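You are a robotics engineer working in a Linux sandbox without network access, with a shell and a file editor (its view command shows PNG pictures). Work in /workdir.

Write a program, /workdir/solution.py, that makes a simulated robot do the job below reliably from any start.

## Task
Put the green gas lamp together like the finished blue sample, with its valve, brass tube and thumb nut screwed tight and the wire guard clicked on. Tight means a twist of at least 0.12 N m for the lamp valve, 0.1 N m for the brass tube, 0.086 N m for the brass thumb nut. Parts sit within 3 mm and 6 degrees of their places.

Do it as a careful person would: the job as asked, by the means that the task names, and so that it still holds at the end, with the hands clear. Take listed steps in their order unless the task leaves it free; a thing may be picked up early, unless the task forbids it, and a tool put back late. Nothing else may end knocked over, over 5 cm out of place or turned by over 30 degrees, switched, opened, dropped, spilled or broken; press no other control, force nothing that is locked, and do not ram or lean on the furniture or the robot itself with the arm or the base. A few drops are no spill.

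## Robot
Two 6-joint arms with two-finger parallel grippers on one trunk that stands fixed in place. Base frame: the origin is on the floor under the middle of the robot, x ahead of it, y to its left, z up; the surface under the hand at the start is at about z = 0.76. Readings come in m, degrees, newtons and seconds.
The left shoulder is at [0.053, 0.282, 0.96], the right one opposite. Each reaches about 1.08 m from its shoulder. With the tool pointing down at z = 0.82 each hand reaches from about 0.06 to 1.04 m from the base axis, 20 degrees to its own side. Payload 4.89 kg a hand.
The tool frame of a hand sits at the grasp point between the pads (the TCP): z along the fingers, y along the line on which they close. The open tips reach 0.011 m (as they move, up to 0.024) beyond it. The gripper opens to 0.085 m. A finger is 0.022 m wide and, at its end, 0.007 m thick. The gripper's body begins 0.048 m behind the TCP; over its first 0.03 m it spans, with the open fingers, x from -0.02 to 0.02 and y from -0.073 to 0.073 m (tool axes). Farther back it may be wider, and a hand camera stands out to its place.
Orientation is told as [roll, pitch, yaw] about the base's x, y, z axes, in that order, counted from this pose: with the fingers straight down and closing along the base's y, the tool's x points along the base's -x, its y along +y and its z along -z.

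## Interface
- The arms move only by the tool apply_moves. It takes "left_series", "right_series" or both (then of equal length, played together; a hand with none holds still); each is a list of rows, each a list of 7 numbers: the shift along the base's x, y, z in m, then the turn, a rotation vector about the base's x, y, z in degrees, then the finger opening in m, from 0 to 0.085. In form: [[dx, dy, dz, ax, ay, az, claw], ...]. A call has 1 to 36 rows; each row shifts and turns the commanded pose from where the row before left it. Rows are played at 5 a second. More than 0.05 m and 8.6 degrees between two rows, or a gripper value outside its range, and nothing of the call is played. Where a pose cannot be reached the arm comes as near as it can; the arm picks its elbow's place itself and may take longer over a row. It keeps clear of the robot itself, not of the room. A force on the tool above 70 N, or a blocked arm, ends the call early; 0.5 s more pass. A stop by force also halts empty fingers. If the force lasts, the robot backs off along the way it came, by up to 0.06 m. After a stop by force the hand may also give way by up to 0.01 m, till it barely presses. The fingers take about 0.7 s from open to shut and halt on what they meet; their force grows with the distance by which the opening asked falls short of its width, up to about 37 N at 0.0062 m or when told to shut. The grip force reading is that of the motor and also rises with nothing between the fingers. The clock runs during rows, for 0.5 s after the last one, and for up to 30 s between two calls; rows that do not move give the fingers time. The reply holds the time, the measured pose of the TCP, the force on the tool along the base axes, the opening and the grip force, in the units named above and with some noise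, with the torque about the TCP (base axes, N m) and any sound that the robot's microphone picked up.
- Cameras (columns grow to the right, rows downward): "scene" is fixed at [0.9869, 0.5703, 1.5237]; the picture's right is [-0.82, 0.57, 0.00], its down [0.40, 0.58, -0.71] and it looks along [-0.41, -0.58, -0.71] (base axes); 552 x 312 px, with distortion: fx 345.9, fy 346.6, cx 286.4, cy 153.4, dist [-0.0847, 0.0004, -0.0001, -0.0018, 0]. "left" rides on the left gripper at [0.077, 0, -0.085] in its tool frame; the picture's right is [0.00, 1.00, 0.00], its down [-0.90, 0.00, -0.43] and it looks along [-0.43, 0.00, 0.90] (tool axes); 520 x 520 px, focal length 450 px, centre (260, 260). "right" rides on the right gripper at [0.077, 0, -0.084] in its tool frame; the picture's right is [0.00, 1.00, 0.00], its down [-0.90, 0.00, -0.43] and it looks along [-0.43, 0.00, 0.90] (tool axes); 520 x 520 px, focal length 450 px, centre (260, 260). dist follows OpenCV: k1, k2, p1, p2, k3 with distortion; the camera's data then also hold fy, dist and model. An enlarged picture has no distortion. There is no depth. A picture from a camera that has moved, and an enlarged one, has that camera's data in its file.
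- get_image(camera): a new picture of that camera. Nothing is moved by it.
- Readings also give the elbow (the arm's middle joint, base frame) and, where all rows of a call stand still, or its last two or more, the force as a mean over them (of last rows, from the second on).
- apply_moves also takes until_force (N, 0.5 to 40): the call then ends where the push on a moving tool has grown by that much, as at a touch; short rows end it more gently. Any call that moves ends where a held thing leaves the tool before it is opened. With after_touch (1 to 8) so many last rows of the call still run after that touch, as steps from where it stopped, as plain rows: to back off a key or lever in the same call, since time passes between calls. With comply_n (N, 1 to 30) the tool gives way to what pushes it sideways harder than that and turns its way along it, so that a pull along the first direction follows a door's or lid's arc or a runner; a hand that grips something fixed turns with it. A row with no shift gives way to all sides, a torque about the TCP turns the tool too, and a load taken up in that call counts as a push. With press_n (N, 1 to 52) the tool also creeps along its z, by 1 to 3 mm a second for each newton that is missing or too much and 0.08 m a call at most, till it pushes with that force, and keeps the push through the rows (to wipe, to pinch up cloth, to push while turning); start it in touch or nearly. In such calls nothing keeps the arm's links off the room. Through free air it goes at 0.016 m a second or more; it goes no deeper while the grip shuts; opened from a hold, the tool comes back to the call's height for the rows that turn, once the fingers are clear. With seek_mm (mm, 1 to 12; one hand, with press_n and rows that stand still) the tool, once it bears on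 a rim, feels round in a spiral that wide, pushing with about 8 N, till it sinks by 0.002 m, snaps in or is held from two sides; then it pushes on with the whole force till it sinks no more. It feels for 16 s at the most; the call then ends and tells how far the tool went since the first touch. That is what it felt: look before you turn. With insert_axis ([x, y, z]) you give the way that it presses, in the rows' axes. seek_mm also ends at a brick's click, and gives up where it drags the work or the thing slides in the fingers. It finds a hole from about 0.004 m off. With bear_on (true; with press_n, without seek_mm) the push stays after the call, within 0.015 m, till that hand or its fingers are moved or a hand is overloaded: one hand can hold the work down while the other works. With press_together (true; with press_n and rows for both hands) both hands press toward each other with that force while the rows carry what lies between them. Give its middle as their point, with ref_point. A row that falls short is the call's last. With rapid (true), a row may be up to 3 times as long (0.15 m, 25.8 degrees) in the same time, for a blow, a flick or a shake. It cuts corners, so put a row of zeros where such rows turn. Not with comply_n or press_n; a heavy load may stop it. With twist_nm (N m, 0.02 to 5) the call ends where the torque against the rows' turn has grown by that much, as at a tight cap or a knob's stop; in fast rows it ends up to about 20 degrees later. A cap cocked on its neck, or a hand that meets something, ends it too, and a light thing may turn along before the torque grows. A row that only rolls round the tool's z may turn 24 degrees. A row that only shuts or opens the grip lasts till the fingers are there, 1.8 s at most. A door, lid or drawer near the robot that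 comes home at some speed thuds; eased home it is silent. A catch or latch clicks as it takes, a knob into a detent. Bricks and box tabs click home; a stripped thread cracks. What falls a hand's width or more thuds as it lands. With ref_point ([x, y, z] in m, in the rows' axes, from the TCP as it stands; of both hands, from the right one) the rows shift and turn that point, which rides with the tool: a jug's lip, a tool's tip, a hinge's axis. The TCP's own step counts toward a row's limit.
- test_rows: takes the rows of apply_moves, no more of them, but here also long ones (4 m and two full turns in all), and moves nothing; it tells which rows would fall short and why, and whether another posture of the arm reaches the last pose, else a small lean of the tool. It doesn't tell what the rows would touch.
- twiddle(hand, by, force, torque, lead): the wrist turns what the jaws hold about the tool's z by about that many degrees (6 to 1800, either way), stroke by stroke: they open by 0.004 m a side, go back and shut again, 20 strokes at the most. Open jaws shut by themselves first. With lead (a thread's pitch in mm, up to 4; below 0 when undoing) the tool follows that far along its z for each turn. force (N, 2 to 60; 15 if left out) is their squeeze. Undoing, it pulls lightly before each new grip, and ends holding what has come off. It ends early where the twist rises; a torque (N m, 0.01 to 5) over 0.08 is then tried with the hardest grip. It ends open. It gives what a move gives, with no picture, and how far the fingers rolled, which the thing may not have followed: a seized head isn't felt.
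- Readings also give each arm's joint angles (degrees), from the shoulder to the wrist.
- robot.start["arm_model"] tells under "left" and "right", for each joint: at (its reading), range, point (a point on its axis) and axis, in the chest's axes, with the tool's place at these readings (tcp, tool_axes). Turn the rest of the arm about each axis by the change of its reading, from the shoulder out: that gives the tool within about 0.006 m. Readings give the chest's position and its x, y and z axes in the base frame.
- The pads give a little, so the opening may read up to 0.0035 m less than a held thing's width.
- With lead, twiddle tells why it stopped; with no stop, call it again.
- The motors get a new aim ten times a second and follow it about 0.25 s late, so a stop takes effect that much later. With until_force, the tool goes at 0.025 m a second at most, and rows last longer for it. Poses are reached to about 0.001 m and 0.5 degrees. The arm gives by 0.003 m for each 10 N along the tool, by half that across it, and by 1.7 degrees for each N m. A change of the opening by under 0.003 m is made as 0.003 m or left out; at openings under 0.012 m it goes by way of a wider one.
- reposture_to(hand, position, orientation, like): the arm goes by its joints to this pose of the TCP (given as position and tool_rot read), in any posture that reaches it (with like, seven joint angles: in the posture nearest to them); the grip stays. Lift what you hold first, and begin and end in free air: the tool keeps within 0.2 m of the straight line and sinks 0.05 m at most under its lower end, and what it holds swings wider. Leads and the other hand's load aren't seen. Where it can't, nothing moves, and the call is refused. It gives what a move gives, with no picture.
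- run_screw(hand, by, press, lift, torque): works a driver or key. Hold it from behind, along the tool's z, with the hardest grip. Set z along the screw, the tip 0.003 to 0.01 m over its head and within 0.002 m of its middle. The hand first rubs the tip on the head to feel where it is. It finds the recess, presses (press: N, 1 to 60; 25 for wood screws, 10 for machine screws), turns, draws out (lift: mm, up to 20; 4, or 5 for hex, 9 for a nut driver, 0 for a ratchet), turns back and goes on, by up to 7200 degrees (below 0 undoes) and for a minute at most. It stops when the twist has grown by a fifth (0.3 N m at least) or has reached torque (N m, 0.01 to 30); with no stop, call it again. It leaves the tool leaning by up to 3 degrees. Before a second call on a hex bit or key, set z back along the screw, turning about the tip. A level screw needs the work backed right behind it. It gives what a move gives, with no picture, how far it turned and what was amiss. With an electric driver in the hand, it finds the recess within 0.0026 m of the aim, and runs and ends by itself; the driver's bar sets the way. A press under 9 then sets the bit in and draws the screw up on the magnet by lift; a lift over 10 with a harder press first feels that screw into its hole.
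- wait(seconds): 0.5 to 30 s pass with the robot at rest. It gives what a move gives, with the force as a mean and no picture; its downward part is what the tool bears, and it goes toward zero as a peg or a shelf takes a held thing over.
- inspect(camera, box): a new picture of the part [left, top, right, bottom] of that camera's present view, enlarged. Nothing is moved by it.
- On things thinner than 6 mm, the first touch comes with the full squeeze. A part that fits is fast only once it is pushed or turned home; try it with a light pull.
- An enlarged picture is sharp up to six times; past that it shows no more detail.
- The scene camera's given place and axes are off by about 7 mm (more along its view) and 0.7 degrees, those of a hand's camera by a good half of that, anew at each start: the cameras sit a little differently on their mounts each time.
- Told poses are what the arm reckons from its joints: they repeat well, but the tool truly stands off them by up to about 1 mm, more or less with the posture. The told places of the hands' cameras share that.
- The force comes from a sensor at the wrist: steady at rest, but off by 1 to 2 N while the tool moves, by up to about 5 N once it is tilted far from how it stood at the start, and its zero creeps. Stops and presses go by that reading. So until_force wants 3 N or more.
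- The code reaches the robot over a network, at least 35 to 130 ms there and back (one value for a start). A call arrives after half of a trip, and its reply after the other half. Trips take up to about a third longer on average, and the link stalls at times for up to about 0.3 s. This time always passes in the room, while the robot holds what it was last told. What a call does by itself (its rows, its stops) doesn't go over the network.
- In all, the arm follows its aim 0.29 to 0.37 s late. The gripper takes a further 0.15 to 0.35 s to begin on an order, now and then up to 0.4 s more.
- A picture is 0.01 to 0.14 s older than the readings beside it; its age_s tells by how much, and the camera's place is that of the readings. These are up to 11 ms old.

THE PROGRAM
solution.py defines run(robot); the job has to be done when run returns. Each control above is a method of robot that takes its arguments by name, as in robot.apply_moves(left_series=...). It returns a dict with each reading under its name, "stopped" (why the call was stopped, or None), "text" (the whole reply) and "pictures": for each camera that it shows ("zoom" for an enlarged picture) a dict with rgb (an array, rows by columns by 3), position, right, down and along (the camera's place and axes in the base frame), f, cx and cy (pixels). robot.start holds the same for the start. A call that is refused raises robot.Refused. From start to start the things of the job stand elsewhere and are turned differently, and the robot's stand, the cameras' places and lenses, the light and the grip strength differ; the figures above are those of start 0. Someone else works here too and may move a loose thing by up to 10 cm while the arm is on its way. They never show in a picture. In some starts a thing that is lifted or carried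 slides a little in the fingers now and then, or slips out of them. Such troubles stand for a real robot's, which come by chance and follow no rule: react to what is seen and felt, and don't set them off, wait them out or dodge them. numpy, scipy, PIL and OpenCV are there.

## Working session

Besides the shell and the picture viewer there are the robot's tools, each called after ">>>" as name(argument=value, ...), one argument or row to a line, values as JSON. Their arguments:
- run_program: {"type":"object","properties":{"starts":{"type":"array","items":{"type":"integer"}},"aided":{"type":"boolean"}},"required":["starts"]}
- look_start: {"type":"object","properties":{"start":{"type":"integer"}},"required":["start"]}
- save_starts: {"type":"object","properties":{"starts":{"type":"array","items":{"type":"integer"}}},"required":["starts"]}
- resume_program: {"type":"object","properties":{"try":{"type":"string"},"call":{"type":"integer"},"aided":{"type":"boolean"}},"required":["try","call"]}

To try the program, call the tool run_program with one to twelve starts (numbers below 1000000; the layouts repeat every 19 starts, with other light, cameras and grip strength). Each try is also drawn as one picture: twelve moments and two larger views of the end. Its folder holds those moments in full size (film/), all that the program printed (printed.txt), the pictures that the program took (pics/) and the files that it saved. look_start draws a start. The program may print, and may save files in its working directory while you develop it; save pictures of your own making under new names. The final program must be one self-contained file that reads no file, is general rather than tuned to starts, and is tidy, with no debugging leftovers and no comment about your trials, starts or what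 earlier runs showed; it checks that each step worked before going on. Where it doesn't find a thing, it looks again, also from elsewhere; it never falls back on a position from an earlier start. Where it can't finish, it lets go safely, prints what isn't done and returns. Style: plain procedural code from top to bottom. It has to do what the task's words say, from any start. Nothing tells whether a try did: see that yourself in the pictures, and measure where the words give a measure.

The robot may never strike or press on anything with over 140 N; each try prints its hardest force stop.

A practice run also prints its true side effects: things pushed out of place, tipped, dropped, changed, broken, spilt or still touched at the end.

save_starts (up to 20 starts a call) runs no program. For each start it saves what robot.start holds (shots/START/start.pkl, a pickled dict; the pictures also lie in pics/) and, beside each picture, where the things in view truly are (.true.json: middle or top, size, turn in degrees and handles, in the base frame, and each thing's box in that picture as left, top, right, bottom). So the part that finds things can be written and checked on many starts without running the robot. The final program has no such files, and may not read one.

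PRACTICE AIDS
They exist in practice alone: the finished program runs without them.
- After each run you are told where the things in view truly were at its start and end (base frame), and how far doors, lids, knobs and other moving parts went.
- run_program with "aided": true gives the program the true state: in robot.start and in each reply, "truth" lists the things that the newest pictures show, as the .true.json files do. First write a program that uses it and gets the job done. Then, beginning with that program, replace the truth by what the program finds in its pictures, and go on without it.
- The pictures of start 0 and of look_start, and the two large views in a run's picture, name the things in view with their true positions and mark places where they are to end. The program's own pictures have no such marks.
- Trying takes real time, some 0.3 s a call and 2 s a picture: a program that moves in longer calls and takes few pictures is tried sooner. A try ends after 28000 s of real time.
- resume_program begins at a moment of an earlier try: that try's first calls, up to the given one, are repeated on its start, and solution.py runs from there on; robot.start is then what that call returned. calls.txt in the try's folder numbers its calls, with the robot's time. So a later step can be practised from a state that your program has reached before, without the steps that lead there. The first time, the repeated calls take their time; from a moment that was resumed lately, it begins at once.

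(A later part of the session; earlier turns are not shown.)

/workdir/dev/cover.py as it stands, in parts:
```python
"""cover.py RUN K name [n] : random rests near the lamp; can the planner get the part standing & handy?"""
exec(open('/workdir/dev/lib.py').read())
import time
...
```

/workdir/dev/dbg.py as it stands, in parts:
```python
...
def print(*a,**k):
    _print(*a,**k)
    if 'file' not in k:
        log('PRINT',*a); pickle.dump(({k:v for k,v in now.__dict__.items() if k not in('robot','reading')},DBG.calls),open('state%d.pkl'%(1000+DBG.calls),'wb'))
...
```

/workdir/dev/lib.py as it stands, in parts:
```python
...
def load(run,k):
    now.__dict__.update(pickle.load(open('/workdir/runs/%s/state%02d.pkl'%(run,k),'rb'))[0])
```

```bash
cd /workdir && cat src/60_handle* src/70_survey*
```

```text
# ---------------------------------------------------------------- ways to take hold of a part
# A grasp is (width, the part's pose in the tool frame).

# Standing: width, and height of the finger tips over the part's foot (mm).
TOP_GRIPS = dict(cartridge=(10.4, 97.3), valve=(32, 10), holder=(56.3, 5), tube=(17, 12.5), burner=(22, 2.5),
                 mantle=(20.7, 5), glass=(50, 44), guard=(17.8, 86), hood=(22, 11.5), nut=(21.7, 2.5))
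# Lying: width, the pads' least distance from the foot, their depth under the axis (mm), and the
# range of the hand's slant toward the part's top (degrees).
SIDE_GRIPS = dict(valve=[(45.5, 3, 13, -40, 55)], tube=[(17, 3, 6, -40, 55)], burner=[(22, 2, 6, -40, 30)],
                  mantle=[(20.7, 3, 7, -40, 55)], glass=[(50, 15, 15, -40, 40)], nut=[(21.7, 2, 8.5, -40, 30)],
                  guard=[(17.8, 86, 16, 20, 55), (64, 2, 16, -40, 30)])
# Lying, by the two ends: length and the pads' depth under the axis (mm).
END_GRIPS = dict(valve=(43, 13), tube=(35, 6), burner=(21, 8.5), mantle=(33, 7), nut=(13, 8.5))
# Upside down: width, and the height over the table at which the part is that wide (mm).
UPSET_GRIPS = dict(holder=(64.9, 13.5), hood=(75.9, 19.7), nut=(21.7, 10))
FRAIL = ("mantle", "glass")
TOPPLE = (-65, 45)  # to turn a part over, the hand takes it with the first lean and lets go with the second
SPARE = 0.014  # by how much the fingers open wider than the part


def top_grasps(name, pose, leans=(0,)):
    size, height = np.array(TOP_GRIPS[name]) * MM
    yaws = np.arange(-180, 180, 15)
    if name == "valve":
        yaws = np.degrees(np.arctan2(pose[1][1, 0], pose[1][0, 0])) + np.array([0, 15, -15, 180, 165, 195])
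    for lean in leans:
        for yaw in yaws:
            axes = tool_axes(yaw, lean)
            tip = pose[0] + UP * height
            if lean:
                lower = axes[:, 0] * -np.sign(axes[2, 0])
                tip = tip + unit(lower * [1, 1, 0]) * min(0.3 * size, 0.006) - lower * PAD
            yield size, compose(invert((tip - axes[:, 2] * tip_length(size), axes)), pose)


def side_grasps(name, pose, slants):
    along = pose[1][:, 2]
    across = unit(cross(UP, along))
    over = cross(along, across)
    aside = across * np.sign(across @ pose[1][:, 0]) * 0.0068 if name == "valve" else 0
    for slant in slants:
        sine, cosine = np.sin(np.radians(slant)), np.cos(np.radians(slant))
        z = -along * sine - over * cosine
        for size, start, depth, least, most in SIDE_GRIPS.get(name, []):
            tip = pose[0] + aside + along * (start * MM + PAD * cosine) + over * (PAD * abs(sine) - depth * MM)
            for y in (across, -across) if least <= slant <= most else ():
                at = tip - z * tip_length(size * MM), np.stack([cross(y, z), y, z], 1)
                yield size * MM, compose(invert(at), pose)


def pinch(pose, point, axes, size, depth):
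    """The grasp that has point well inside the pads, whose lowest corner is depth under it."""
    lower = axes[:, 0] * -np.sign(axes[2, 0].round(3))
    margin = depth / (-axes[2, 2] - lower[2])
    tip = point + axes[:, 2] * margin + lower * (min(margin, PAD) - PAD)
    return size, compose(invert((tip - axes[:, 2] * tip_length(size), axes)), pose)


def end_grasps(name, pose):
    size, depth = np.array(END_GRIPS[name]) * MM
    yaw = np.degrees(np.arctan2(pose[1][1, 2], pose[1][0, 2]))
    return [pinch(pose, pose[0] + pose[1][:, 2] * size / 2, tool_axes(yaw + side, lean), size, depth)
            for side in (-90, 90) for lean in (-45, -30, -15, 0, 15, 30, 45, 55)]


def upset_grasps(name, pose, leans):
    size, height = np.array(UPSET_GRIPS[name]) * MM
    return [pinch(pose, np.append(pose[0][:2], TABLE + height), tool_axes(yaw, lean), size, height - 0.003)
            for yaw in range(-180, 180, 15) for lean in leans]


def any_grasps(name, pose):
    if is_upset(pose):
        return upset_grasps(name, pose, (20, 0, -20, -40, TOPPLE[0]))
    if is_lying(pose):
        return list(side_grasps(name, pose, (-40, -20, 0, 20, 30, 40, 50))) + (end_grasps(name, pose) if name in END_GRIPS else [])
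    return top_grasps(name, pose, (0, 10, 20, 30))


def tool_for(pose, held):
    """Where the tool is when the part that it holds is at pose."""
    return compose(pose, invert(held))


def backed(pose, by):
    return shifted(pose, -pose[1][:, 2] * by)


def strain(hand, pose):
    """A small cost (as m of room) for postures near the joints' ends."""
    joints = joints_for(hand, pose)
    spare = np.minimum(joints - LIMITS[:, 0], LIMITS[:, 1] - joints)
    return 0.004 * np.exp(-spare / 20).sum() + 2e-5 * abs(joints[5])


def sight(hand, pose, point, around):
    """The least room (m) between the posts and the camera's line of sight to a point."""
    eye = compose(pose, now.mount[hand])[0]
    return distances(point + np.linspace(0.15, 1, 10)[:, None] * (eye - point), around).min()


def ease_of(hand, grasp, pose, around):
    """How easily a hand comes to a part at pose or leaves it there, as m of room; None if it can't."""
    at, room = tool_for(pose, grasp[1]), 0.02
    for other in (at, backed(at, 0.07), shifted(at, UP * 0.04)):
        room = min(room, clearance(hand, other, grasp[0] + SPARE, around))
        if room < 0.005:
            return None
    seen = sight(hand, shifted(backed(at, 0.06), -at[1][:, 0] * 0.04), at[0] + at[1][:, 2] * 0.015, around)
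    return (room - strain(hand, at) - 0.3 * max(0.02 - seen, 0) - 0.006 * np.hypot(*at[1][:2, 2])
            + now.chance.uniform(0, 0.003 * min(now.setbacks, 3)))


def ranked(grasps, pose, around):
    """(ease, hand, grasp) for all that have room, the best first."""
    found = [(ease_of(hand, grasp, pose, around), hand, grasp) for grasp in grasps for hand in SIDE]
    return best_first(entry for entry in found if entry[0] is not None)


# ---------------------------------------------------------------- looking closely

KEYED = ("valve", "guard")  # parts that show how they are turned about their own axis
ROUND = dict(cartridge="nipple", valve="neck", guard="boss")  # pieces that look the same however the part is turned


def level_frame(pose):
    """Axes along and across a lying part, and up."""
    along = unit(pose[1][:, 2] * [1, 1, 0]) if is_lying(pose) else EX
    return np.stack([along, cross(UP, along), UP], 1)


def slack_of(name, pose):
    """How a part that rests on the table can be off, in its level frame."""
    keyed = 8 * (name in KEYED)
    return (3, 3, 0.3, keyed, 0.5, 5) if is_lying(pose) else (3, 3, 0.3, 0, 0, keyed)


def turned_about(name, pose, axis, degrees):
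    """The pose turned about the part's middle."""
    axes = turn(axis, degrees) @ pose[1]
    return middle_of(name, pose) - axes[:, 2] * MIDDLE[name], axes


def flipped(name, pose):
    """The pose of a part that rests in the same place with its two ends changed over."""
    if is_lying(pose):
        return turned_about(name, pose, pose[1][:, 0], 180)
    return pose[0] + pose[1][:, 2] * UPSET[name] * MM, pose[1] @ turn(EX, 180)


def fit_resting(view, name, pose, radius):
    """The pose of a part that is within radius of pose, at its height and turned a little, and how well it matches."""
    yaws = range(-15, 16, 3) if is_lying(pose) else range(-30, 31, 6) if name in KEYED else [0]
    starts = slides(view, name, [turned_about(name, pose, UP, yaw) for yaw in yaws], radius)
    found, match = best_of(refine([view], name, start, slack_of(name, start), level_frame(start)) for start, _ in starts[:4])
    return shifted(found, UP * (middle_of(name, pose) - middle_of(name, found))[2]), match


def measure(hand, name, pose, radius=0.01):
    """The exact pose of a part that is near pose, from an enlarged picture."""
    if name == "cartridge":
        return measure(hand, "nipple", pose, radius)
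    view = close_view(hand, name, pose, radius)
    found, match = fit_resting(view, name, pose, radius)
    if name in (END_GRIPS if is_lying(pose) else UPSET) and pose[0][2] < TABLE + 0.04:
        reverse, rival = fit_resting(view, name, flipped(name, found), radius)
        if rival > match + (-0.04 if is_upset(pose) else 0.04):
            found, match = reverse, rival
    if match < (0.35 if name in now.built else 0.5):
        raise Setback(f"the {name} doesn't show where it was")
    return found


def shows_at(hand, name, pose):
    """Whether a picture shows the part at pose, to 3 mm."""
    mark = ROUND.get(name, name) if not is_lying(pose) else name
    view, middle = close_view(hand, mark, pose), middle_of(mark, pose)
    starts = [pose] + [start for start, _ in slides(view, mark, [pose], 0.003, unit(middle - view["at"]))]
    found, match = best_of(refine([view], mark, start, (1, 1, 2, 2, 2, 0)) for start in starts)
    return match > 0.4 and np.linalg.norm(middle_of(mark, found) - middle) < 0.003


def look_pose(hand, pose, opening):
    """The pose shifted so that the camera looks more nearly along the fingers at what is under them."""
    around = posts()
    for by in (0.055, 0.04, 0.02):
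        aside = shifted(pose, -pose[1][:, 0] * by)
        room = min(clearance(hand, between(pose, aside, share), opening, around) for share in (0.5, 1))
        if room > 0.006 and tip_height(aside, opening) > 0.01:
            return aside
    return pose


def holds(hand):
    return width(hand) > now.claw[hand] + 0.0015


def check_hold(hand):
    """Measures how the part sits in the fingers, where it may have slid down; tells whether it shows there."""
    name, held = now.load[hand]
    if not holds(hand):
        raise Setback(f"the {name} has left the fingers")
    expected = compose(tool(hand), held)
    view = close_view(hand, name, shifted(expected, -UP * 0.004), 0.01)
    ray, frame = unit(middle_of(name, expected) - view["at"]), view["tool"][1]
    spin = (0.7, 1.5, 6 * (name in KEYED)) if abs(held[1][2, 2]) > 0.98 else (3, 3, 3)
    start, _ = slides(view, name, [expected], 0.003, ray)[0]
    pose, match = refine([view], name, start, (1.5, 1, 0.3, *spin), frame, prior=expected)
    lower = [shifted(expected, -UP * drop * MM) for drop in (1.5, 3, 5, 7, 9, 12, 15, 18, 21, 24, 28)]
    fits = [refine([view], name, start, (1.5, 1, 3, 2, 6, max(spin[2], 1)), frame, (2, 1.5, 1, 1, 0.6, 0.4, 0.3, 0.3), prior)
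            for start, prior in slides(view, name, lower, 0.005, ray)[:4]]
    pose, match = best_of(fits + [(pose, match + 0.05)])
    if match > 0.45:
        now.load[hand] = name, compose(invert(view["tool"]), pose)
    return match > 0.45


# ---------------------------------------------------------------- picking up and setting down

def come_to(hand, name, at, back):
    """Brings the open fingers round a part, along the tool's axis."""
    glide(hand, line(now.aim[hand], backed(at, back), 0.02) + line(backed(at, back), backed(at, min(back, 0.04)), 0.01))
    if feel(hand, at, 5, 0.004) and np.linalg.norm(tool(hand)[0] - at[0]) > 2.5 * MM:
        raise Setback(f"the fingers met something on their way to the {name}")


def grip(hand, name, size):
    set_claw(hand, size - 0.005 if name in FRAIL else 0)
    if not -0.0035 < width(hand) - size < 0.002:
        raise Setback(f"the fingers shut to {width(hand) / MM:.0f} mm on the {name}")


def pick(hand, name, grasp):
    """Looks closely and takes the part; tells False, with the hand empty, if the grasp doesn't suit how it really lies."""
    size, held = grasp
    back, planned = 0.07 if name in ("glass", "guard") else 0.06, now.things[name]
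    travel(hand, look_pose(hand, backed(tool_for(planned, held), back), size + SPARE), size + SPARE)
    pose = now.things[name] = measure(hand, name, planned)
    at = tool_for(pose, held)
    if pose[1][:, 2] @ planned[1][:, 2] < 0.9 or min(clearance(hand, backed(at, by), size + SPARE, posts(name)) for by in (0, back)) < 0.002:
        return False
    come_to(hand, name, at, back)
    if not shows_at(hand, name, pose):
        raise Setback(f"the {name} isn't between the fingers")
    grip(hand, name, size)
    place, axes = compose(invert(tool(hand)), pose)
    now.load[hand], now.taken = (name, (np.array([place[0], held[0][1], place[2]]), axes)), now.things.pop(name)
    move(hand, shifted(now.aim[hand], UP * (0.009 if name == "cartridge" else 0.03)), 0.006)
    return True


def let_go(hand, back=0.06):
    now.load[hand] = None
    set_claw(hand, width(hand) + SPARE)
    move(hand, backed(now.aim[hand], back), 0.012)


def set_down(hand, pose):
    name = now.load[hand][0]

    def tool_at(height):
        return shifted(tool_for(pose, now.load[hand][1]), UP * height)

    if name == "cartridge":
        move(hand, tool_at(0.009), 0.008)
    else:
        travel(hand, tool_at(0.035))
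        if check_hold(hand):
            glide(hand, line(now.aim[hand], tool_at(0.012), 0.006), until_force=10)
    if not feel(hand, tool_at(-0.012), 4, 0.0012):
        raise Setback(f"the {name} didn't touch the table")
    if name != "cartridge" and tool(hand)[0][2] > tool_at(0.008)[0][2] and check_hold(hand) and tool(hand)[0][2] > tool_at(0.008)[0][2]:
        now.clutter.append((*pose[0][:2], 0.05, TABLE + 0.01))
        raise Setback(f"the {name} met something on its way to the table")
    now.things[name] = pose
    let_go(hand)
    if name == "cartridge":
        now.things[name] = measure(hand, name, pose)
    elif 20 < tilt_of(pose) < 80:
        survey()
    elif not shows_at(hand, name, pose):
        raise Setback(f"the {name} hasn't stayed where it was put")


# ---------------------------------------------------------------- the survey and the cameras' calibration

def survey():
    """Looks over the table from above with both hands, and from more places while something is missing."""
    wanted = ["sample", "cartridge"] + [name for name in ORDER if name not in now.built]
    views = []
    for attempt in range(3):
        for hand in sorted(SIDE, key=lambda hand: now.parked[hand]):
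            for x, y in ((0.66, 0.11), (0.66, 0.33)):
                dx, dy, yaw = now.chance.uniform(-1, 1, 3) * [0.05, 0.08, 25] * (attempt + now.setbacks > 1 or attempt > 0)
                travel(hand, (np.array([x + dx, SIDE[hand] * y + dy, 1.15]), tool_axes(yaw, 6)), 0.085)
                views.append(wide_view(hand))
                views[-1]["hues"] = hues_of(views[-1])
        now.table = find_table(views)
        things = locate(views, wanted)
        if all(name in things for name in wanted[1:]):
            break
    now.things, now.clutter = things, find_clutter(views, things)
    pose_of("cartridge")


def pose_of(name):
    if name not in now.things:
        raise Setback(f"the {name} isn't found")
    return now.things[name]


def touch_table(hand):
    """Finds the table's height in this arm's own reckoning."""
    grid, around = cells(0.02).reshape(-1, 3), posts()
    grid = grid[[inset(at) > 0.04 for at in grid]]
    merits = np.minimum(distances(grid, around), 0.06) - 0.1 * np.hypot(grid[:, 0] - 0.72, grid[:, 1] - 0.1 * SIDE[hand])
    poses = ((at + UP * tip_length(0.02), tool_axes(yaw)) for at in grid[np.argsort(-merits)] for yaw in (0, 45, -45))
    pose = next((pose for pose in poses if all(clearance(hand, backed(pose, by), 0.02, around) > 0.02 for by in (0, 0.04))), None)
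    if pose is None:
        raise Setback("no free place on the table")
    travel(hand, backed(pose, 0.04), 0.02)
    if not feel(hand, backed(pose, -0.02), 3.5, 0.002):
        raise Setback("the fingers didn't touch the table")
    if tool(hand)[0][2] - pose[0][2] > 0.008:
        raise Setback("the fingers met something on their way to the table")
    move(hand, backed(now.aim[hand], 0.004))
    feel(hand, backed(now.aim[hand], -0.008), 3.5, 0.0005)
    now.rise[hand] += tool(hand)[0][2] - pose[0][2]
    now.aim[hand] = tool(hand)
    move(hand, backed(pose, 0.05))


# From where a hand looks at a part to calibrate its camera: offset (m) and yaw.
LOOKS = [(0, 0, 0.19, 0), (0, 0, 0.07, 0), (0, 0, 0.07, 80), (0, 0, 0.19, 80), (0, 0.06, 0.13, 0), (-0.045, 0, 0.11, 0),
         (0.06, 0, 0.11, 0), (0, -0.06, 0.13, 0), (0, 0, 0.19, -80), (0, 0, 0.07, -80)]


def looks_at(hand, name):
    at, around = middle_of(name, now.things[name]), posts(name)
    poses = [(now.things[name][0] + offset, tool_axes(yaw)) for *offset, yaw in LOOKS]
    return [pose for pose in poses if clearance(hand, pose, 0.085, around) > 0.018 and sight(hand, pose, at, around) > 0.012]


def sighting(view, name, pose, radius):
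    """The part's middle in the camera's own axes, with its distance taken from its size; None if it doesn't match."""
    ray = unit(middle_of(name, pose) - view["at"])
    start, _ = slides(view, name, [shifted(pose, ray * depth) for depth in np.linspace(-0.6, 0.6, 7) * radius], radius, ray)[0]
    found, match = refine([view], name, start, (3, 3, 6, 0, 0, 0), view["axes"], (1.5, 1.5, 1, 1, 0.6, 0.4, 0.3, 0.3))
    return (middle_of(name, found) - view["at"]) @ view["axes"] if match > 0.5 else None


def calibrate(hand):
    """Finds how the camera sits on the hand, from pictures of one standing part from many sides."""
    standing = [name for name in ("holder", "hood", "burner", "nut") if name in now.things and tilt_of(now.things[name]) < 20]
    if not standing:
        raise Setback("no part stands where the cameras can be calibrated on it")
    touch_table(hand)
    name = max(standing, key=lambda name: len(looks_at(hand, name)) + now.chance.uniform(0, 3 * now.setbacks))
    first, height, sights = now.mount[hand], middle_of(name, now.things[name])[2], []

    def mount_for(guess):
        return compose(first, (guess[:3], Rotation.from_rotvec(guess[3:6]).as_matrix()))

    def errors(guess):
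        found = [guess[:3] / 0.04, guess[3:6] / 0.07]
        for at, seen in sights:
            eye, axes = compose(at, mount_for(guess))
            local = (np.append(guess[6:], height) - eye) @ axes
            found.append(np.append(local[:2] - seen[:2] * local[2] / seen[2], 0.04 * (local[2] - seen[2])) / MM)
        return np.concatenate(found)

    guess = np.r_[np.zeros(6), now.things[name][0][:2]]
    for pose in looks_at(hand, name):
        travel(hand, pose, 0.085)
        radius = 0.016 if len(sights) < 4 else 0.008
        view = close_view(hand, name, now.things[name], radius)
        seen = sighting(view, name, now.things[name], radius)
        if seen is not None:
            sights.append((view["tool"], seen))
            guess = least_squares(errors, guess, x_scale=MM, loss="soft_l1", f_scale=0.3).x
            now.mount[hand], now.things[name] = mount_for(guess), (np.append(guess[6:], TABLE), np.eye(3))
    if len(sights) < 6 or np.abs(errors(guess)[6:]).mean() > 0.3:
        now.mount[hand] = first
        raise Setback(f"the {hand} camera's pictures of the {name} don't agree")
    now.calibrated[hand] = True
```

```bash
cd /workdir && cat src/75_plan* src/80_mount*
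```

```text
# ---------------------------------------------------------------- arranging the parts on the table

STAND = 0.095  # the radius that the cartridge's feet take up


def loose_parts():
    return [name for name in ORDER if name in now.things and name not in now.built]


def lamp_before(name):
    """Posts for the lamp at the work spot, as it will be when this part's turn comes."""
    parts = ["cartridge"] + ORDER[:ORDER.index(name)]
    return [post for part in parts for post in posts_of(part, (now.spot + UP * SEAT[part], now.things["cartridge"][1]))]


def lane_to(spot):
    """Posts for the room that the cartridge needs on its way to spot."""
    start, axes = now.things["cartridge"]
    low = np.array([post for post in posts_of("cartridge", (start, axes)) if post[3] < TABLE + 0.03])
    steps = np.linspace(0, spot - start, int(gap(spot, start) / 0.012) + 1)[1:]
    return np.vstack([low + [*step[:2], 0, 0] for step in steps] + [(*spot[:2], STAND, TABLE)])


def room_beside(found, lane):
    """The least level distance between two sets of posts."""
    found = np.array(found)
    return (distances(np.c_[found[:, :2], np.zeros(len(found))], lane) - found[:, 2]).min()


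def in_the_way(spot):
    lane = lane_to(spot)
    return [name for name in loose_parts() if room_beside(posts_of(name, now.things[name]), lane) < 0.005]


def choose_spot():
    """Where to build the lamp: both hands reach down on it there, and little has to be cleared away."""
    start, fixed = now.things["cartridge"][0], posts("cartridge", *ORDER)
    fixed, best = fixed[(fixed[:, 3] > TABLE + 0.015) | (fixed[:, 0] > 2)], None
    for spot in [start] + [at for at in cells(0.01).reshape(-1, 3) if inset(at) > 0.07 and abs(at[1]) < 0.2 and at[0] < 0.85]:
        if min(joints_for(hand, (spot + UP * 0.35, tool_axes(0)))[2] for hand in SIDE) < LIMITS[2, 0] + 2:
            continue
        cost = 0.5 * len(in_the_way(spot)) + 60 * max(0.135 - distances(spot[None] + UP * 0.05, fixed)[0], 0)
        if spot is not start:
            cost += 1 + 3 * gap(spot, start) + 20 * max(0.1 - inset(spot), 0) + 300 * max(0.008 - room_beside(fixed, lane_to(spot)), 0)
        if best is None or cost < best[0]:
            best = cost, spot
    if best is None:
        raise Setback("no place to build the lamp")
    return best[1]


def free_spots(name, near):
    """(cost, place) for some places where the part can be put down, well apart from one another."""
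    size = max(r for r, _ in STEPS[name]) * MM + 0.012 * (name == "valve")
    grid = cells(0.015).reshape(-1, 3)
    grid = grid[[inset(at) > size + 0.02 and abs(at[1]) < 0.5 and min(gap(at, shoulder(hand)) for hand in SIDE) < 0.87 for at in grid]]
    room = distances(grid, np.vstack([posts(name), lane_to(now.spot)])) - size
    costs = 0.3 * np.maximum(0.06 - room, 0) + 0.02 * np.hypot(*(grid - near).T[:2]) + 0.1 * np.maximum(0.07 - np.array([inset(at) for at in grid]), 0)
    chosen = []
    for index in np.argsort(costs):
        if room[index] > 0.012 and len(chosen) < 16 and all(gap(grid[index], at) > 0.05 for _, at in chosen):
            chosen.append((costs[index], grid[index]))
    return chosen


def on_table(name, axes):
    """The pose with these axes in which the part touches the table, with its middle over the origin."""
    lowest = np.vstack(hull_of(SHAPES[name], (np.zeros(3), axes)))[:, 2].min()
    return -UP * lowest - axes[:, 2] * [1, 1, 0] * MIDDLE[name], axes


def moves_of(name, pose, options, righting):
    """(hand, grasp, where the part is let go, how it then rests), the best first. If righting, it comes to
    stand; one that is upside down is leant so far over that it falls on its foot. Else it rests as it did."""
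    around, toppling, usable, plans = posts(name), righting and is_upset(pose), [], {}
    barred = np.vstack([around, lane_to(now.spot)])
    for ease, hand, grasp in options:
        rest = on_table(name, tool_axes(0, TOPPLE[1]) @ grasp[1][1] if toppling else np.eye(3) if righting else pose[1])
        if tool_for(rest, grasp[1])[1][2, 2] < -0.2 and (tilt_of(rest) < 75 or not righting):
            usable.append((ease, hand, grasp, rest))
    spots = free_spots(name, middle_of(name, pose)) if usable else []
    for (ease, hand, grasp, rest), (cost, spot), yaw in product(usable[:12], spots, range(0, 360, 30)):
        target = compose((spot, turn(UP, yaw)), rest)
        there = ease_of(hand, grasp, target, around)
        if there is not None and room_beside(posts_of(name, target), barred) > 0.008:
            outcome = (spot, np.eye(3)) if toppling else target
            kind = *spot, yaw * (name in KEYED or is_lying(outcome))
            plans.setdefault(kind, []).append((min(ease, there) + 0.3 * (ease + there) - cost, hand, grasp, target, outcome))
    return [plan[1:] for plan in best_first(best_first(alike)[0] for alike in plans.values())]


def is_handy(name, pose):
    """Whether the part can be taken on from there when its turn comes: straight down, or to be stood up."""
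    around = np.vstack([posts(name, "cartridge"), lamp_before(name)])
    if tilt_of(pose) < 20:
        return any((ease_of(hand, grasp, pose, around) or 0) > 0.004 for grasp in top_grasps(name, pose) for hand in SIDE)
    grasps = upset_grasps(name, pose, TOPPLE[:1]) if is_upset(pose) else side_grasps(name, pose, (30, 40, 50))
    options = [option for option in ranked(grasps, pose, around) if option[0] > 0.004]
    return any(is_handy(name, outcome) for *_, outcome in moves_of(name, pose, options[:3], True))


def best_move(name, pose, options):
    """(hand, grasp, where to let go) that leaves the part standing, or else resting in a better place; None if there is none."""
    for righting in (True, False) if tilt_of(pose) > 20 else (True,):
        for hand, grasp, target, outcome in moves_of(name, pose, options, righting):
            if is_handy(name, outcome):
                return hand, grasp, target
    return None


def relocate(name):
    """Moves a part to a handy place or, where it is hemmed in, one of its neighbours."""
    middle = middle_of(name, now.things[name])
    for part in sorted(loose_parts(), key=lambda part: gap(middle_of(part, now.things[part]), middle))[:4]:
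        pose = now.things[part]
        plan = best_move(part, pose, ranked(any_grasps(part, pose), pose, posts(part)))
        if plan:
            if pick(plan[0], part, plan[1]):
                set_down(plan[0], plan[2])
            return
    raise Setback(f"no way to move the {name}")


def bring_cartridge():
    now.spot = choose_spot()
    for _ in range(10):
        if in_the_way(now.spot):
            relocate(in_the_way(now.spot)[0])
    if in_the_way(now.spot):
        raise Setback("the cartridge's way doesn't get clear")
    pose, around = now.things["cartridge"], posts("cartridge")
    if gap(pose[0], now.spot) == 0:
        return
    target = now.spot, pose[1]
    for _, hand, grasp in ranked(any_grasps("cartridge", pose), pose, around):
        if all(ease_of(hand, grasp, between(pose, target, share), around) for share in (0.25, 0.5, 0.75, 1)):
            if not pick(hand, "cartridge", grasp):
                continue
            set_down(hand, target)
            now.spot = now.things["cartridge"][0]
            return
    raise Setback("no way to carry the cartridge")


def make_room(name):
    """Moves a part away while that is easy, if the growing lamp would come to bar the way to it."""
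    for _ in range(4):
        pose, around = pose_of(name), np.vstack([posts("cartridge", *ORDER), lamp_before(name)])
        if any((ease_of(hand, grasp, pose, around) or 0) > 0.003 for grasp in any_grasps(name, pose) for hand in SIDE):
            return
        relocate(name)


def fetch(name):
    """Gets the part upright into a hand that points straight down; gives that hand."""
    for _ in range(8):
        pose = pose_of(name)
        options = ranked(top_grasps(name, pose), pose, posts(name)) if tilt_of(pose) < 20 else []
        if not options:
            relocate(name)
        elif pick(options[0][1], name, options[0][2]):
            return options[0][1]
    raise Setback(f"the {name} doesn't come to stand where a hand can take it")


# ---------------------------------------------------------------- mounting

# What a part is aimed at, how far over its seat it clears the lamp, and how far over it it first touches (mm).
FITS = dict(valve=("nipple", 7, 4.5), holder=("neck", 9, 0), tube=("neck", 6, 4), burner=("tube", 9, 0),
            mantle=("burner", 10.5, 0), glass=("holder", 70, 0), guard=("holder", 78, 1.6), hood=("boss", 26, 0),
            nut=("stud", 6, 4.8))
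# Threads: the lead (mm), the most turn that they take (degrees), the twist asked for and the twist to turn to (N m).
THREADS = dict(valve=(1.65, 1500, 0.12, 0.18), tube=(1.45, 1500, 0.1, 0.14), nut=(0.94, 2400, 0.086, 0.14))
FIRST_TURN, LAST_TURN = 90, 60  # degrees that are kept for starting a thread and for tightening it
OVER_KNOB = 0.027  # finger tips this high over the valve's foot pass over its knob


def seat_of(name, proud=0.0):
    return now.things["cartridge"][0] + UP * (SEAT[name] + proud), now.things["cartridge"][1]


def aim_at(hand, mark, pose):
    """Measures where the lamp's axis is, by a round piece of it that is near pose."""
    by = (measure(hand, mark, pose, 0.008)[0] - pose[0]) * [1, 1, 0]
    now.things.update({name: shifted(now.things[name], by) for name in now.built})


def best_yaw(hand, poses_for, *without):
    """The tool's axes at which all of poses_for(axes) have the most room beside the lamp."""
    around, options = posts(*now.built, *without), []
    for yaw in range(-180, 180, 10):
        poses = poses_for(tool_axes(yaw))
        rolls = [joints_for(hand, pose)[5] for pose in poses]
        room = min(clearance(hand, pose, width(hand) + SPARE, around) for pose in poses)
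        if room > 0.004 and np.ptp(rolls) < 180:
            options.append((min(room, 0.03) - max(strain(hand, pose) for pose in poses) + now.chance.uniform(0, 0.003 * now.setbacks), yaw))
    if not options:
        raise Setback(f"the {hand} hand has no room over the lamp")
    return tool_axes(max(options)[1])


def screwed(pose, degrees, axis=None):
    """The pose turned clockwise, seen from above, on the spot or about the vertical through the point axis."""
    spin = turn(UP, -degrees)
    return pose[0] if axis is None else axis + spin @ (pose[0] - axis), spin @ pose[1]


def press(hand, force, poses=None, **seek):
    stopped = play(hand, poses or [now.aim[hand]] * 8, press_n=force, **seek)
    now.aim[hand] = tool(hand) if seek else (np.append(now.aim[hand][0][:2], tool(hand)[0][2]), now.aim[hand][1])
    if stopped and not seek:
        raise Setback(f"the {hand} hand was stopped: {stopped}")


def leave_on_lamp(hand, name):
    """Lets go of a part and makes sure by a picture that it sits on the lamp."""
    now.things[name] = seat_of(name, now.proud)
    let_go(hand, 0.05)
    if not shows_at(hand, name, now.things[name]):
        raise Setback(f"the {name} doesn't show in its place on the lamp")


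def put_on(name):
    """Sets the part on the lamp; a screw part is given its first turn."""
    hand = fetch(name)
    mark, clear, touch = FITS[name][0], FITS[name][1] * MM, FITS[name][2] * MM
    now.offered, now.proud, now.sounds = name, touch, []

    def tool_at(axes, height, aside=0.0):
        return seat_of(name)[0] + UP * height - axes @ (now.load[hand][1][0] + EX * aside), axes

    def poses_for(axes):
        turned = turn(UP, -FIRST_TURN * (name in THREADS)) @ axes
        return [tool_at(axes, clear + 0.015, 0.055), tool_at(axes, clear + 0.015), tool_at(axes, 0), tool_at(turned, 0)]

    def height_over_seat():
        return tool(hand)[0][2] - tool_at(axes, 0)[0][2]

    axes = best_yaw(hand, poses_for)
    look = poses_for(axes)[0]
    while -1 < clearance(hand, look, width(hand), posts(), now.load[hand]) < 0.002 and look[0][2] < 1.15:
        look = shifted(look, UP * 0.004)
    travel(hand, look)
    aim_at(hand, mark, seat_of(mark))
    if not check_hold(hand) or tilt_of(now.load[hand][1]) < 177:
        raise Setback(f"the {name} sits askew in the fingers")
    beside, over = poses_for(axes)[:2]
    glide(hand, line(now.aim[hand], beside, 0.02) + line(beside, over, 0.02) + [over] + line(over, tool_at(axes, clear + 0.005), 0.01))
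    touched = feel(hand, tool_at(axes, touch - 0.008), 4, 0.0015)
    most = touch + (1.3 if name in THREADS else 3) * MM
    if height_over_seat() > most:
        check_hold(hand)
    if touched and most < height_over_seat() < clear + 0.002:
        press(hand, 6, seek_mm=2)
        press(hand, 1)
    if not (touched and holds(hand)) or height_over_seat() > most:
        raise Setback(f"the {name} stopped {height_over_seat() / MM:.1f} mm over its seat")
    if name in THREADS:
        start, axis = now.aim[hand], compose(now.aim[hand], now.load[hand][1])[0]
        press(hand, 5, [screwed(start, angle, axis) for angle in np.linspace(0, FIRST_TURN, 13)[1:]])
        press(hand, 1, [now.aim[hand]] * 4)
    leave_on_lamp(hand, name)
    now.built.append(name)


def go_over_lamp(name, tips):
    """Brings a hand to look at a part on the lamp. Gives the hand, and the tool's place over the
    part's foot and its axes when the finger tips are that far over the foot."""
    size = TOP_GRIPS[name][0] * MM
    hand, over = min(SIDE, key=lambda hand: now.parked[hand]), UP * (tips + tip_length(size))
    now.things[name] = seat_of(name, now.proud)

    def poses_for(axes):
        at = now.things[name][0] + over, axes
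        return [shifted(backed(at, 0.05), -axes[:, 0] * 0.055), backed(at, 0.05), at, screwed(at, 50), screwed(at, -50)]

    axes = best_yaw(hand, poses_for, name)
    travel(hand, poses_for(axes)[0], size + SPARE)
    return hand, over, axes


def is_on_lamp(name):
    """Looks whether a part that was brought to the lamp has stayed in its place there."""
    elsewhere = now.things.get(name)
    try:
        hand, _, _ = go_over_lamp(name, TOP_GRIPS[name][1] * MM)
        found = measure(hand, ROUND.get(name, name), now.things[name], 0.008)
        if shows_at(hand, name, found):
            return True
    except Setback:
        pass
    del now.things[name]
    if elsewhere is not None:
        now.things[name] = elsewhere
    return False


def reach_round(name, tips):
    """Brings open fingers round a part on the lamp, with the tool on the lamp's axis; gives the hand."""
    hand, over, axes = go_over_lamp(name, tips)
    aim_at(hand, ROUND.get(name, name), now.things[name])
    come_to(hand, name, (now.things[name][0] + over, axes), 0.05)
    return hand


def free_turn(hand, way):
    """How many degrees the tool can turn from where it is: clockwise if way is 1, else the other way."""
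    around, roll = posts(*now.built), joints_for(hand, now.aim[hand])[5]
    for degrees in range(10, 360, 10):
        pose = screwed(now.aim[hand], way * degrees)
        if abs(joints_for(hand, pose)[5] - roll) > degrees + 5 or clearance(hand, pose, width(hand), around) < 0.004:
            return degrees - 10


def turn_tight(hand, aimed, zero):
    """Turns on in small steps till the wrist holds the twist aimed at, or hardly any. Gives the most that it held."""
    twists = []
    while len(twists) < LAST_TURN // 5 - 1:
        press(hand, 5, [screwed(now.aim[hand], 5)] * 5)
        twists.append(now.reading[hand + "_torque"][2] - zero)
        if twists[-1] > aimed or len(twists) > 3 and max(twists) < 0.07:
            break
    press(hand, 1, [now.aim[hand]] * 4)
    return max(twists)


def tighten(name):
    """Screws a part down in strokes, slowly near its seat, since a stop at speed turns back and loosens
    the threads below. Wherever the twist rises, it tries whether the part gets tight."""
    lead, turn_left, asked, aimed = THREADS[name]
    size, tips = TOP_GRIPS[name][0] * MM, OVER_KNOB if name == "valve" else TOP_GRIPS[name][1] * MM
    hand = reach_round(name, tips)
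    back, ahead = free_turn(hand, -1), free_turn(hand, 1)
    axes, stroke = screwed(now.aim[hand], -back)[1], back + ahead - LAST_TURN
    zeros, twists = [], [0.0]

    def tool_at(degrees):
        proud = max(now.proud - lead * MM * degrees / 360, 0)
        return screwed((seat_of(name, proud)[0] + UP * (tips + tip_length(size)), axes), degrees)

    while twists[-1] < aimed and min(twists[-2:]) < asked + 0.015:
        if turn_left < 0 or len(twists) > 8:
            raise Setback(f"the {name} turns on without getting tight")
        set_claw(hand, size + SPARE)
        play(hand, [screwed(now.aim[hand], -angle) for angle in np.linspace(0, back, int(abs(back) / 22) + 2)[1:]])
        zeros.append(now.reading[hand + "_torque"][2])
        move(hand, tool_at(0))
        zeros.append(now.reading[hand + "_torque"][2])
        grip(hand, name, size)
        angles = [2]
        while angles[-1] < stroke:
            far_from_seat = now.proud > lead * MM * (angles[-1] + 110) / 360
            angles.append(min(angles[-1] + (7.5 if far_from_seat else 2.5), stroke))
        if play(hand, [tool_at(angle) for angle in angles], twist_nm=min(0.04 + 0.02 * len(twists), 0.1)):
            twists.append(turn_tight(hand, aimed, np.mean(zeros[-6:])))
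        back = (turn_between(tool(hand)[1], axes)[2] + 10) % 360 - 10
        turn_left, now.proud = turn_left - back, max(now.proud - lead * MM * back / 360, 0)
    now.proud = 0.0
    leave_on_lamp(hand, name)


def has_clicked():
    return any("snap" in sound or "click" in sound for sound in now.sounds)


def click_on():
    """Presses the guard down harder and harder till it clicks; if no click is heard, a light pull tells."""
    hand = reach_round("guard", TOP_GRIPS["guard"][1] * MM)
    grip(hand, "guard", TOP_GRIPS["guard"][0] * MM)
    for force in (12, 22, 32, 42, 52):
        if not has_clicked():
            press(hand, force)
    press(hand, 1)
    fast = has_clicked() or feel(hand, shifted(now.aim[hand], UP * 0.006), 3, 0.0004)
    press(hand, 1, [now.aim[hand]] * 4)
    if not fast:
        raise Setback("the guard didn't click")
    now.proud = 0.0
    leave_on_lamp(hand, "guard")


def mount(name):
    if gap(now.things["cartridge"][0], now.spot) > 0.015 and len(now.built) == 1:
        bring_cartridge()
    if name not in now.built and name == now.offered and is_on_lamp(name):
        now.built.append(name)
    if name not in now.built:
        put_on(name)
    if name in THREADS:
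        tighten(name)
    if name == "guard":
        click_on()
```

```bash
cd /workdir && cat src/90_run*; cat dev/build.py dev/lib.py; cat dev/dbg.py
```

```text
# ---------------------------------------------------------------- the job

TRIES = 6


def retreat(hand):
    """Draws the hand back from whatever it is at; it lets go first unless it carries something."""
    now.aim[hand] = tool(hand)
    if now.load[hand] and not holds(hand):
        now.load[hand] = None
    if not now.load[hand] and holds(hand):
        set_claw(hand, width(hand) + SPARE)
    if now.load[hand] and now.load[hand][0] == "cartridge":
        feel(hand, shifted(now.aim[hand], -UP * 0.02), 4, 0.0012)
        now.things["cartridge"] = compose(tool(hand), now.load[hand][1])
        let_go(hand)
    way = UP if now.load[hand] else -now.aim[hand][1][:, 2]
    pose, around = now.aim[hand], posts()
    for _ in range(14):
        higher = shifted(pose, way * 0.01)
        if clearance(hand, pose, width(hand), around, now.load[hand]) > 0.01 and pose[0][2] > TABLE + 0.06:
            break
        pose = higher if joints_for(hand, higher)[2] > 5 else pose
    move(hand, pose, 0.006)


def empty_hands():
    """Brings the hands into the clear, and what they carry down onto the table."""
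    for hand in SIDE:
        if now.parked[hand]:
            continue
        retreat(hand)
        if now.load[hand]:
            name, held = now.load[hand]
            plan = best_move(name, now.taken, [(0.02, hand, (width(hand), held))])
            set_down(hand, plan[2] if plan else now.taken)


def persist(step, *arguments):
    """Does a step; after a setback it empties the hands, looks over the table anew and tries again."""
    for now.setbacks in range(TRIES):
        try:
            if now.setbacks:
                empty_hands()
            if now.setbacks and step is not survey:
                survey()
            return step(*arguments)
        except Setback as setback:
            print(f"Setback: {setback}.")
    raise Setback("too many setbacks")


def begin(robot):
    now.robot, now.reading, now.chance, now.setbacks = robot, robot.start, np.random.default_rng(0), 0
    now.things, now.clutter, now.built, now.table, now.spot = {}, [], ["cartridge"], (0.3, 1.2, -0.8, 0.8), None
    now.offered, now.proud, now.sounds = None, 0.0, []
    now.rise, now.load = dict.fromkeys(SIDE, 0.0), dict.fromkeys(SIDE)
    now.parked, now.calibrated = dict.fromkeys(SIDE, False), dict.fromkeys(SIDE, False)
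    now.aim, now.claw, now.mount = {hand: tool(hand) for hand in SIDE}, dict.fromkeys(SIDE, 0.085), {}
    for hand in SIDE:
        picture = robot.start["pictures"][hand]
        axes = Rotation.from_matrix(np.stack([picture["right"], picture["down"], picture["along"]], 1)).as_matrix()
        now.mount[hand] = compose(invert(tool(hand)), (np.array(picture["position"]), axes))


def run(robot):
    begin(robot)
    to_do = list(ORDER)
    try:
        persist(survey)
        for hand in sorted(SIDE, key=lambda hand: now.parked[hand]):
            persist(calibrate, hand)
        persist(survey)
        persist(bring_cartridge)
        for name in ORDER:
            persist(make_room, name)
        for name in ORDER:
            persist(mount, name)
            to_do.remove(name)
    except Setback as setback:
        print(f"Giving up: {setback}.")
    try:
        empty_hands()
        for hand in SIDE:
            if not now.parked[hand]:
                park(hand)
    except Setback as setback:
        print(f"The hands aren't put away: {setback}.")
    print("Not done: " + ", ".join(to_do) + "." if to_do else "The lamp is put together.")
"""build.py plain | dbg [stop=K] | resume RUNDIR K [stop=K]"""
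import sys,glob,pickle,base64,py_compile,os
os.chdir('/workdir'); s=''.join(open(f).read() for f in sorted(glob.glob('src/*.py'))); a=sys.argv[1:]
if a[0]!='plain':
    s+=open('dev/dbg.py').read()
    if a[0]=='resume':
        st,calls=pickle.load(open('%s/state%02d.pkl'%(a[1],int(a[2])),'rb'))
        s+='DBG.skip=%s; DBG.calls=%d; DBG.state=%r\n'%(a[2],calls,base64.b64encode(pickle.dumps(st)).decode()); print('resume at call',calls)
    for x in a:
        if x.startswith('stop='): s+='DBG.%s\n'%x
        if x.startswith('extra='): s+=open(x[6:]).read()
open('solution.py','w').write(s); py_compile.compile('solution.py',doraise=True); print(len(s.split('\n')),'lines')
import symtable,builtins
_t=symtable.symtable(s,'s','exec'); _g={x.get_name() for x in _t.get_symbols() if x.is_assigned() or x.is_imported() or x.is_namespace()}; _used=set()
def walk(t):
    for x in t.get_symbols():
        if x.is_global() and x.is_referenced():
            _used.add(x.get_name())
            if x.get_name() not in _g and not hasattr(builtins,x.get_name()): print('UNDEFINED',x.get_name(),'in',t.get_name())
    for c in t.get_children(): walk(c)
walk(_t)
if a[0]=='plain': print('unused',_g-_used-{'run'})
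import glob,pickle,sys
exec(''.join(open(f).read() for f in sorted(glob.glob('/workdir/src/*.py'))))
np.set_printoptions(precision=4,suppress=True,linewidth=200)
def load(run,k):
    now.__dict__.update(pickle.load(open('/workdir/runs/%s/state%02d.pkl'%(run,k),'rb'))[0])


# ---- DEBUG
import pickle, base64, time as _time, traceback
np.set_printoptions(precision=4,suppress=True,linewidth=200)
DBG=SimpleNamespace(calls=0,shot=0,step=0,truth={},f=None,skip=0,stop=None,state=None,t0=_time.time())
NAMES={'green gas cartridge':'cartridge','glass holder':'holder','clay burner':'burner','gas mantle':'mantle','lamp glass':'glass','green lamp hood':'hood','lamp valve':'valve','brass tube':'tube','wire guard':'guard','brass thumb nut':'nut','finished blue gas lamp':'sample'}
def log(*a):
    if DBG.f is None: DBG.f=open('log.txt','w')
    print('[%3d %6.1f]'%(DBG.calls,now.reading['t']),*a,file=DBG.f,flush=True)
class Proxy:
    def __init__(s,r): s.r=r; s.start=r.start; s.Refused=r.Refused
    def __getattr__(s,k):
        def f(**a):
            DBG.calls+=1; r=getattr(s.r,k)(**a)
            for t in r.get('truth') or []: DBG.truth[NAMES.get(t['name'],t['name'])]=t
            if k in('apply_moves','twiddle'):
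                ex=[l for l in r['text'].split('\n') if l and not l.startswith(('left','right','chest','t:'))]
                h=a.get('hand') or ('left' if 'left_series' in a else 'right')
                if ex or 'press_n' in a or 'twist_nm' in a: log('    ',k,h[0],{q:v for q,v in a.items() if 'series' not in q and q!='hand'},r[h+'_position'],'yaw',r[h+'_tool_rot'][2],'F',r[h+'_ft_force'],'T',r[h+'_torque'],'w',r[h+'_grip_width'],' / '.join(ex).replace('the force on the tool changed by as much as was asked','TOUCH')[:(60 if 'as was asked' in r['text'] and 'heard' not in r['text'] else 400)])
            if k=='wait': log('     wait',r['left_torque'][2],r['right_torque'][2])
            return r
        return f
def overlay(view,name,pose):
    DBG.shot+=1
    img=view['rgb'][:,:,::-1].copy()
    for p in edges_in(view,name,pose)[1]: cv2.circle(img,tuple(np.round(p*4).astype(int)),4,(0,255,255),-1,cv2.LINE_AA,2)
    for k in ('fingers','screened'):
        cs,_=cv2.findContours(view[k].astype(np.uint8),cv2.RETR_LIST,cv2.CHAIN_APPROX_SIMPLE); cv2.drawContours(img,cs,-1,(255,0,255),1)
    cv2.imwrite('o%03d_%s.jpg'%(DBG.shot,name),img)
_refine=refine; DBG.fits=[]
def refine(views,name,pose,*a,**k):
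    p,m=_refine(views,name,pose,*a,**k)
    if 'hues' not in views[0]: DBG.fits.append((views[0],name,p,m))
    return p,m
def _looks(fn):
    g=globals()[fn]
    def w(h,name,pose,*a):
        DBG.fits=[]; r='-'; t0=_time.process_time()
        try: r=g(h,name,pose,*a); return r
        finally:
            if DBG.fits:
                q,DBG.fits=DBG.fits,[]; v,n,p,m=max(q,key=lambda e:e[3]); overlay(v,n,p); t=DBG.truth.get(n)
                log('   o%03d %s %s'%(DBG.shot,fn,n),r if fn=='shows_at' else '',p[0],'d',((middle_of(n,p)-middle_of(n,pose))*1000).round(1),turn_between(pose[1],p[1]).round(0),'m',' '.join('%.2f'%e[3] for e in q)[:40],'cpu %.1f'%(_time.process_time()-t0),('true %s tilt %s'%(t['centre'],t['tilt'])) if t else '')
    globals()[fn]=w
for _f in ('measure','shows_at','sighting'): _looks(_f)
def _trace(fn,fmt,after=None):
    g=globals()[fn]
    def w(*a,**k):
        if fmt: log(' ',fn,fmt(*a,**k))
        r=g(*a,**k)
        if after: log(' ',fn,'->',after(r,*a,**k))
        return r
    w.__name__=fn; globals()[fn]=w
_pp=lambda p:'%s tilt %.0f head %.0f'%(p[0].round(3),tilt_of(p),np.degrees(np.arctan2(p[1][1,2 if is_lying(p) else 0],p[1][0,2 if is_lying(p) else 0])))
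_trace('pick',lambda h,n,g:'%s %s %s lean %.0f'%(h,n,_pp(now.things[n]),180-tilt_of(tool_for(now.things[n],g[1]))),lambda r,h,n,g:'%s w %.1f'%(r,width(h)*1000))
_trace('set_down',lambda h,p:_pp(p))
_ch=check_hold
def check_hold(h):
    a=now.load[h][1]; DBG.fits=[]
    try: r=_ch(h)
    finally: q,DBG.fits=DBG.fits,[]
    b=now.load[h][1]; v,n,p,m=next((e for e in q if np.allclose(compose(tool(h),b)[0],e[2][0])),max(q,key=lambda e:e[3])); overlay(v,n,p); t=DBG.truth.get(n)
    log('  o%03d check_hold'%DBG.shot,n,r,'m',np.round([e[3] for e in q],2),'moved',((b[0]-a[0])*1000).round(1),'rot',turn_between(a[1],b[1]).round(1),'held',(b[0]*1000).round(1),'fit',p[0],('true %s tilt %s'%(t['centre'],t['tilt'])) if t else ''); return r
_trace('choose_spot',None,lambda r:'%s from %s blocking %s'%(r,now.things['cartridge'][0],in_the_way(r)))
_trace('touch_table',None,lambda r,h:'%s rise %.2f'%(h,now.rise[h]*1000))
_trace('calibrate',None,lambda r,h:'%s %s %s'%(h,(now.mount[h][0]*1000).round(2),Rotation.from_matrix(now.mount[h][1]).as_rotvec(degrees=True).round(2)))
_yaws=lambda *a:' '.join('%s %s'%(n,DBG.truth[n]['yaw']) for n in now.built if n in DBG.truth)
_trace('turn_tight',None,lambda r,h,a,z:'%.3f zero %.3f proud %.1f'%(r,z,now.proud*1000)); _trace('is_on_lamp',None,lambda r,n:r); _trace('tighten',lambda n:n+' '+_yaws(),_yaws); _trace('put_on',lambda n:n); _trace('empty_hands',lambda:'')
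_feel=feel
def feel(hand,pose,force,step=0.002):
    r=_feel(hand,pose,force,step); log('    feel',r,'left',((tool(hand)[0]-pose[0])*1000).round(2)); return r
_locate=locate
def locate(views,wanted):
    th=_locate(views,wanted); DBG.ns=getattr(DBG,'ns',0)+1
    for i,v in enumerate(views): cv2.imwrite('s%d_%d.jpg'%(DBG.ns,i),v['rgb'][:,:,::-1])
    pickle.dump(([{k:v[k] for k in ('at','axes','f','centre','rgb','tool','opening')}|dict(fingers=v['fingers']>0) for v in views],wanted,list(now.built),dict(DBG.truth)),open('survey%d.pkl'%DBG.ns,'wb'))
    log('  table',np.array(now.table),' | '.join('%s %s%s'%(n,(middle_of(n,p)[:2]*1000).round().astype(int),' L'*int(is_lying(p))+(' err %.0f'%(gap(middle_of(n,p),DBG.truth[n]['centre'])*1000) if n in DBG.truth and n in ORDER else '')) for n,p in th.items()))
    return th
_lsq=least_squares
def least_squares(f,x,**k):
    r=_lsq(f,x,**k); DBG.res=r.fun[6:].reshape(-1,3)/[1,1,.04]; DBG.x=r.x; return r
_trace('calibrate',None,lambda r,h:'shift %s rot %s res %s depth %s'%((DBG.x[:3]*1000).round(1),np.degrees(DBG.x[3:6]).round(2),np.abs(DBG.res[:,:2]).mean(0).round(2),DBG.res[:,2].round(1)))
_persist=persist
def persist(step,*a):
    DBG.step+=1
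    if DBG.step<DBG.skip: return
    if DBG.step==DBG.skip:
        now.__dict__.update(pickle.loads(base64.b64decode(DBG.state)))
    pickle.dump(({k:v for k,v in now.__dict__.items() if k not in('robot','reading')},DBG.calls),open('state%02d.pkl'%DBG.step,'wb'))
    if DBG.stop and DBG.step>=DBG.stop: raise Setback('debug stop')
    log('STEP',DBG.step,step.__name__,a,'real %.0f'%(_time.time()-DBG.t0)); return _persist(step,*a)
_print=print
def print(*a,**k):
    _print(*a,**k)
    if 'file' not in k:
        log('PRINT',*a); pickle.dump(({k:v for k,v in now.__dict__.items() if k not in('robot','reading')},DBG.calls),open('state%d.pkl'%(1000+DBG.calls),'wb'))
_run=run
def run(robot):
    try:
        _run(Proxy(robot))
        if DBG.truth:
            old=dict(DBG.truth); DBG.truth.clear(); now.robot.get_image(camera='scene'); c=np.array(DBG.truth.get('holder',old['holder'])['centre'])
            log('FINAL',' | '.join('%s%s %s t%s'%(n,'' if n in DBG.truth else '(old)',np.round((np.array(t['centre'])-c)*1000).astype(int),t['tilt']) for n,t in (old|DBG.truth).items() if n in ORDER))
    finally: log('END real %.0f'%(_time.time()-DBG.t0))
_begin=begin
def begin(robot):
    if not DBG.skip: return _begin(robot)
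    now.robot=robot; now.__dict__.update(pickle.loads(base64.b64decode(DBG.state))); now.reading=robot.r.wait(seconds=0.5)
```

```bash
cd /workdir && cat > /tmp/an.py <<'E'
exec(open('/workdir/dev/lib.py').read())
import re,collections
out=pickle.load(open('/workdir/runs/037_start46/reach.pkl','rb'))
print(len(out))
c=collections.Counter(re.sub(r'[-\d\.]+','#',t)[:260] for h,ps,t in out)
for t,n in c.most_common(14): print(n,repr(t))
E
python3 /tmp/an.py
```

```text
700
690 'every row is in reach'
3 "left hand would fall short: row # (row #: the arm would meet the robot's body; short by # m and # degrees; no clear posture reaches the last pose from here; it does with the tool turned by [#, #, #] degrees about the base axes)"
3 "right hand would fall short: row # (row #: the arm would meet the robot's body; short by # m and # degrees; no clear posture reaches the last pose from here; it does with the tool turned by [#, #, #] degrees about the base axes)"
1 "left hand would fall short: row #, # (row #: the arm would meet the robot's body; short by # m and # degrees; no clear posture reaches the last pose from here; it does with the tool turned by [#, #, #] degrees about the base axes)"
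1 'left hand would fall short: row #, #, # (row #: the arm would meet the other arm; short by # m and # degrees; no clear posture reaches the last pose from here; it does with the tool turned by [#, #, #] degrees about the base axes)'
1 'right hand would fall short: row # (row #: the arm would meet the other arm; short by # m and # degrees; no clear posture reaches the last pose from here; it does with the tool turned by [#, #, #] degrees about the base axes)'
1 'right hand would fall short: row #, # (row #: the arm would meet the other arm; short by # m and # degrees; no clear posture reaches the last pose from here; it does with the tool turned by [#, #, #] degrees about the base axes)'
```

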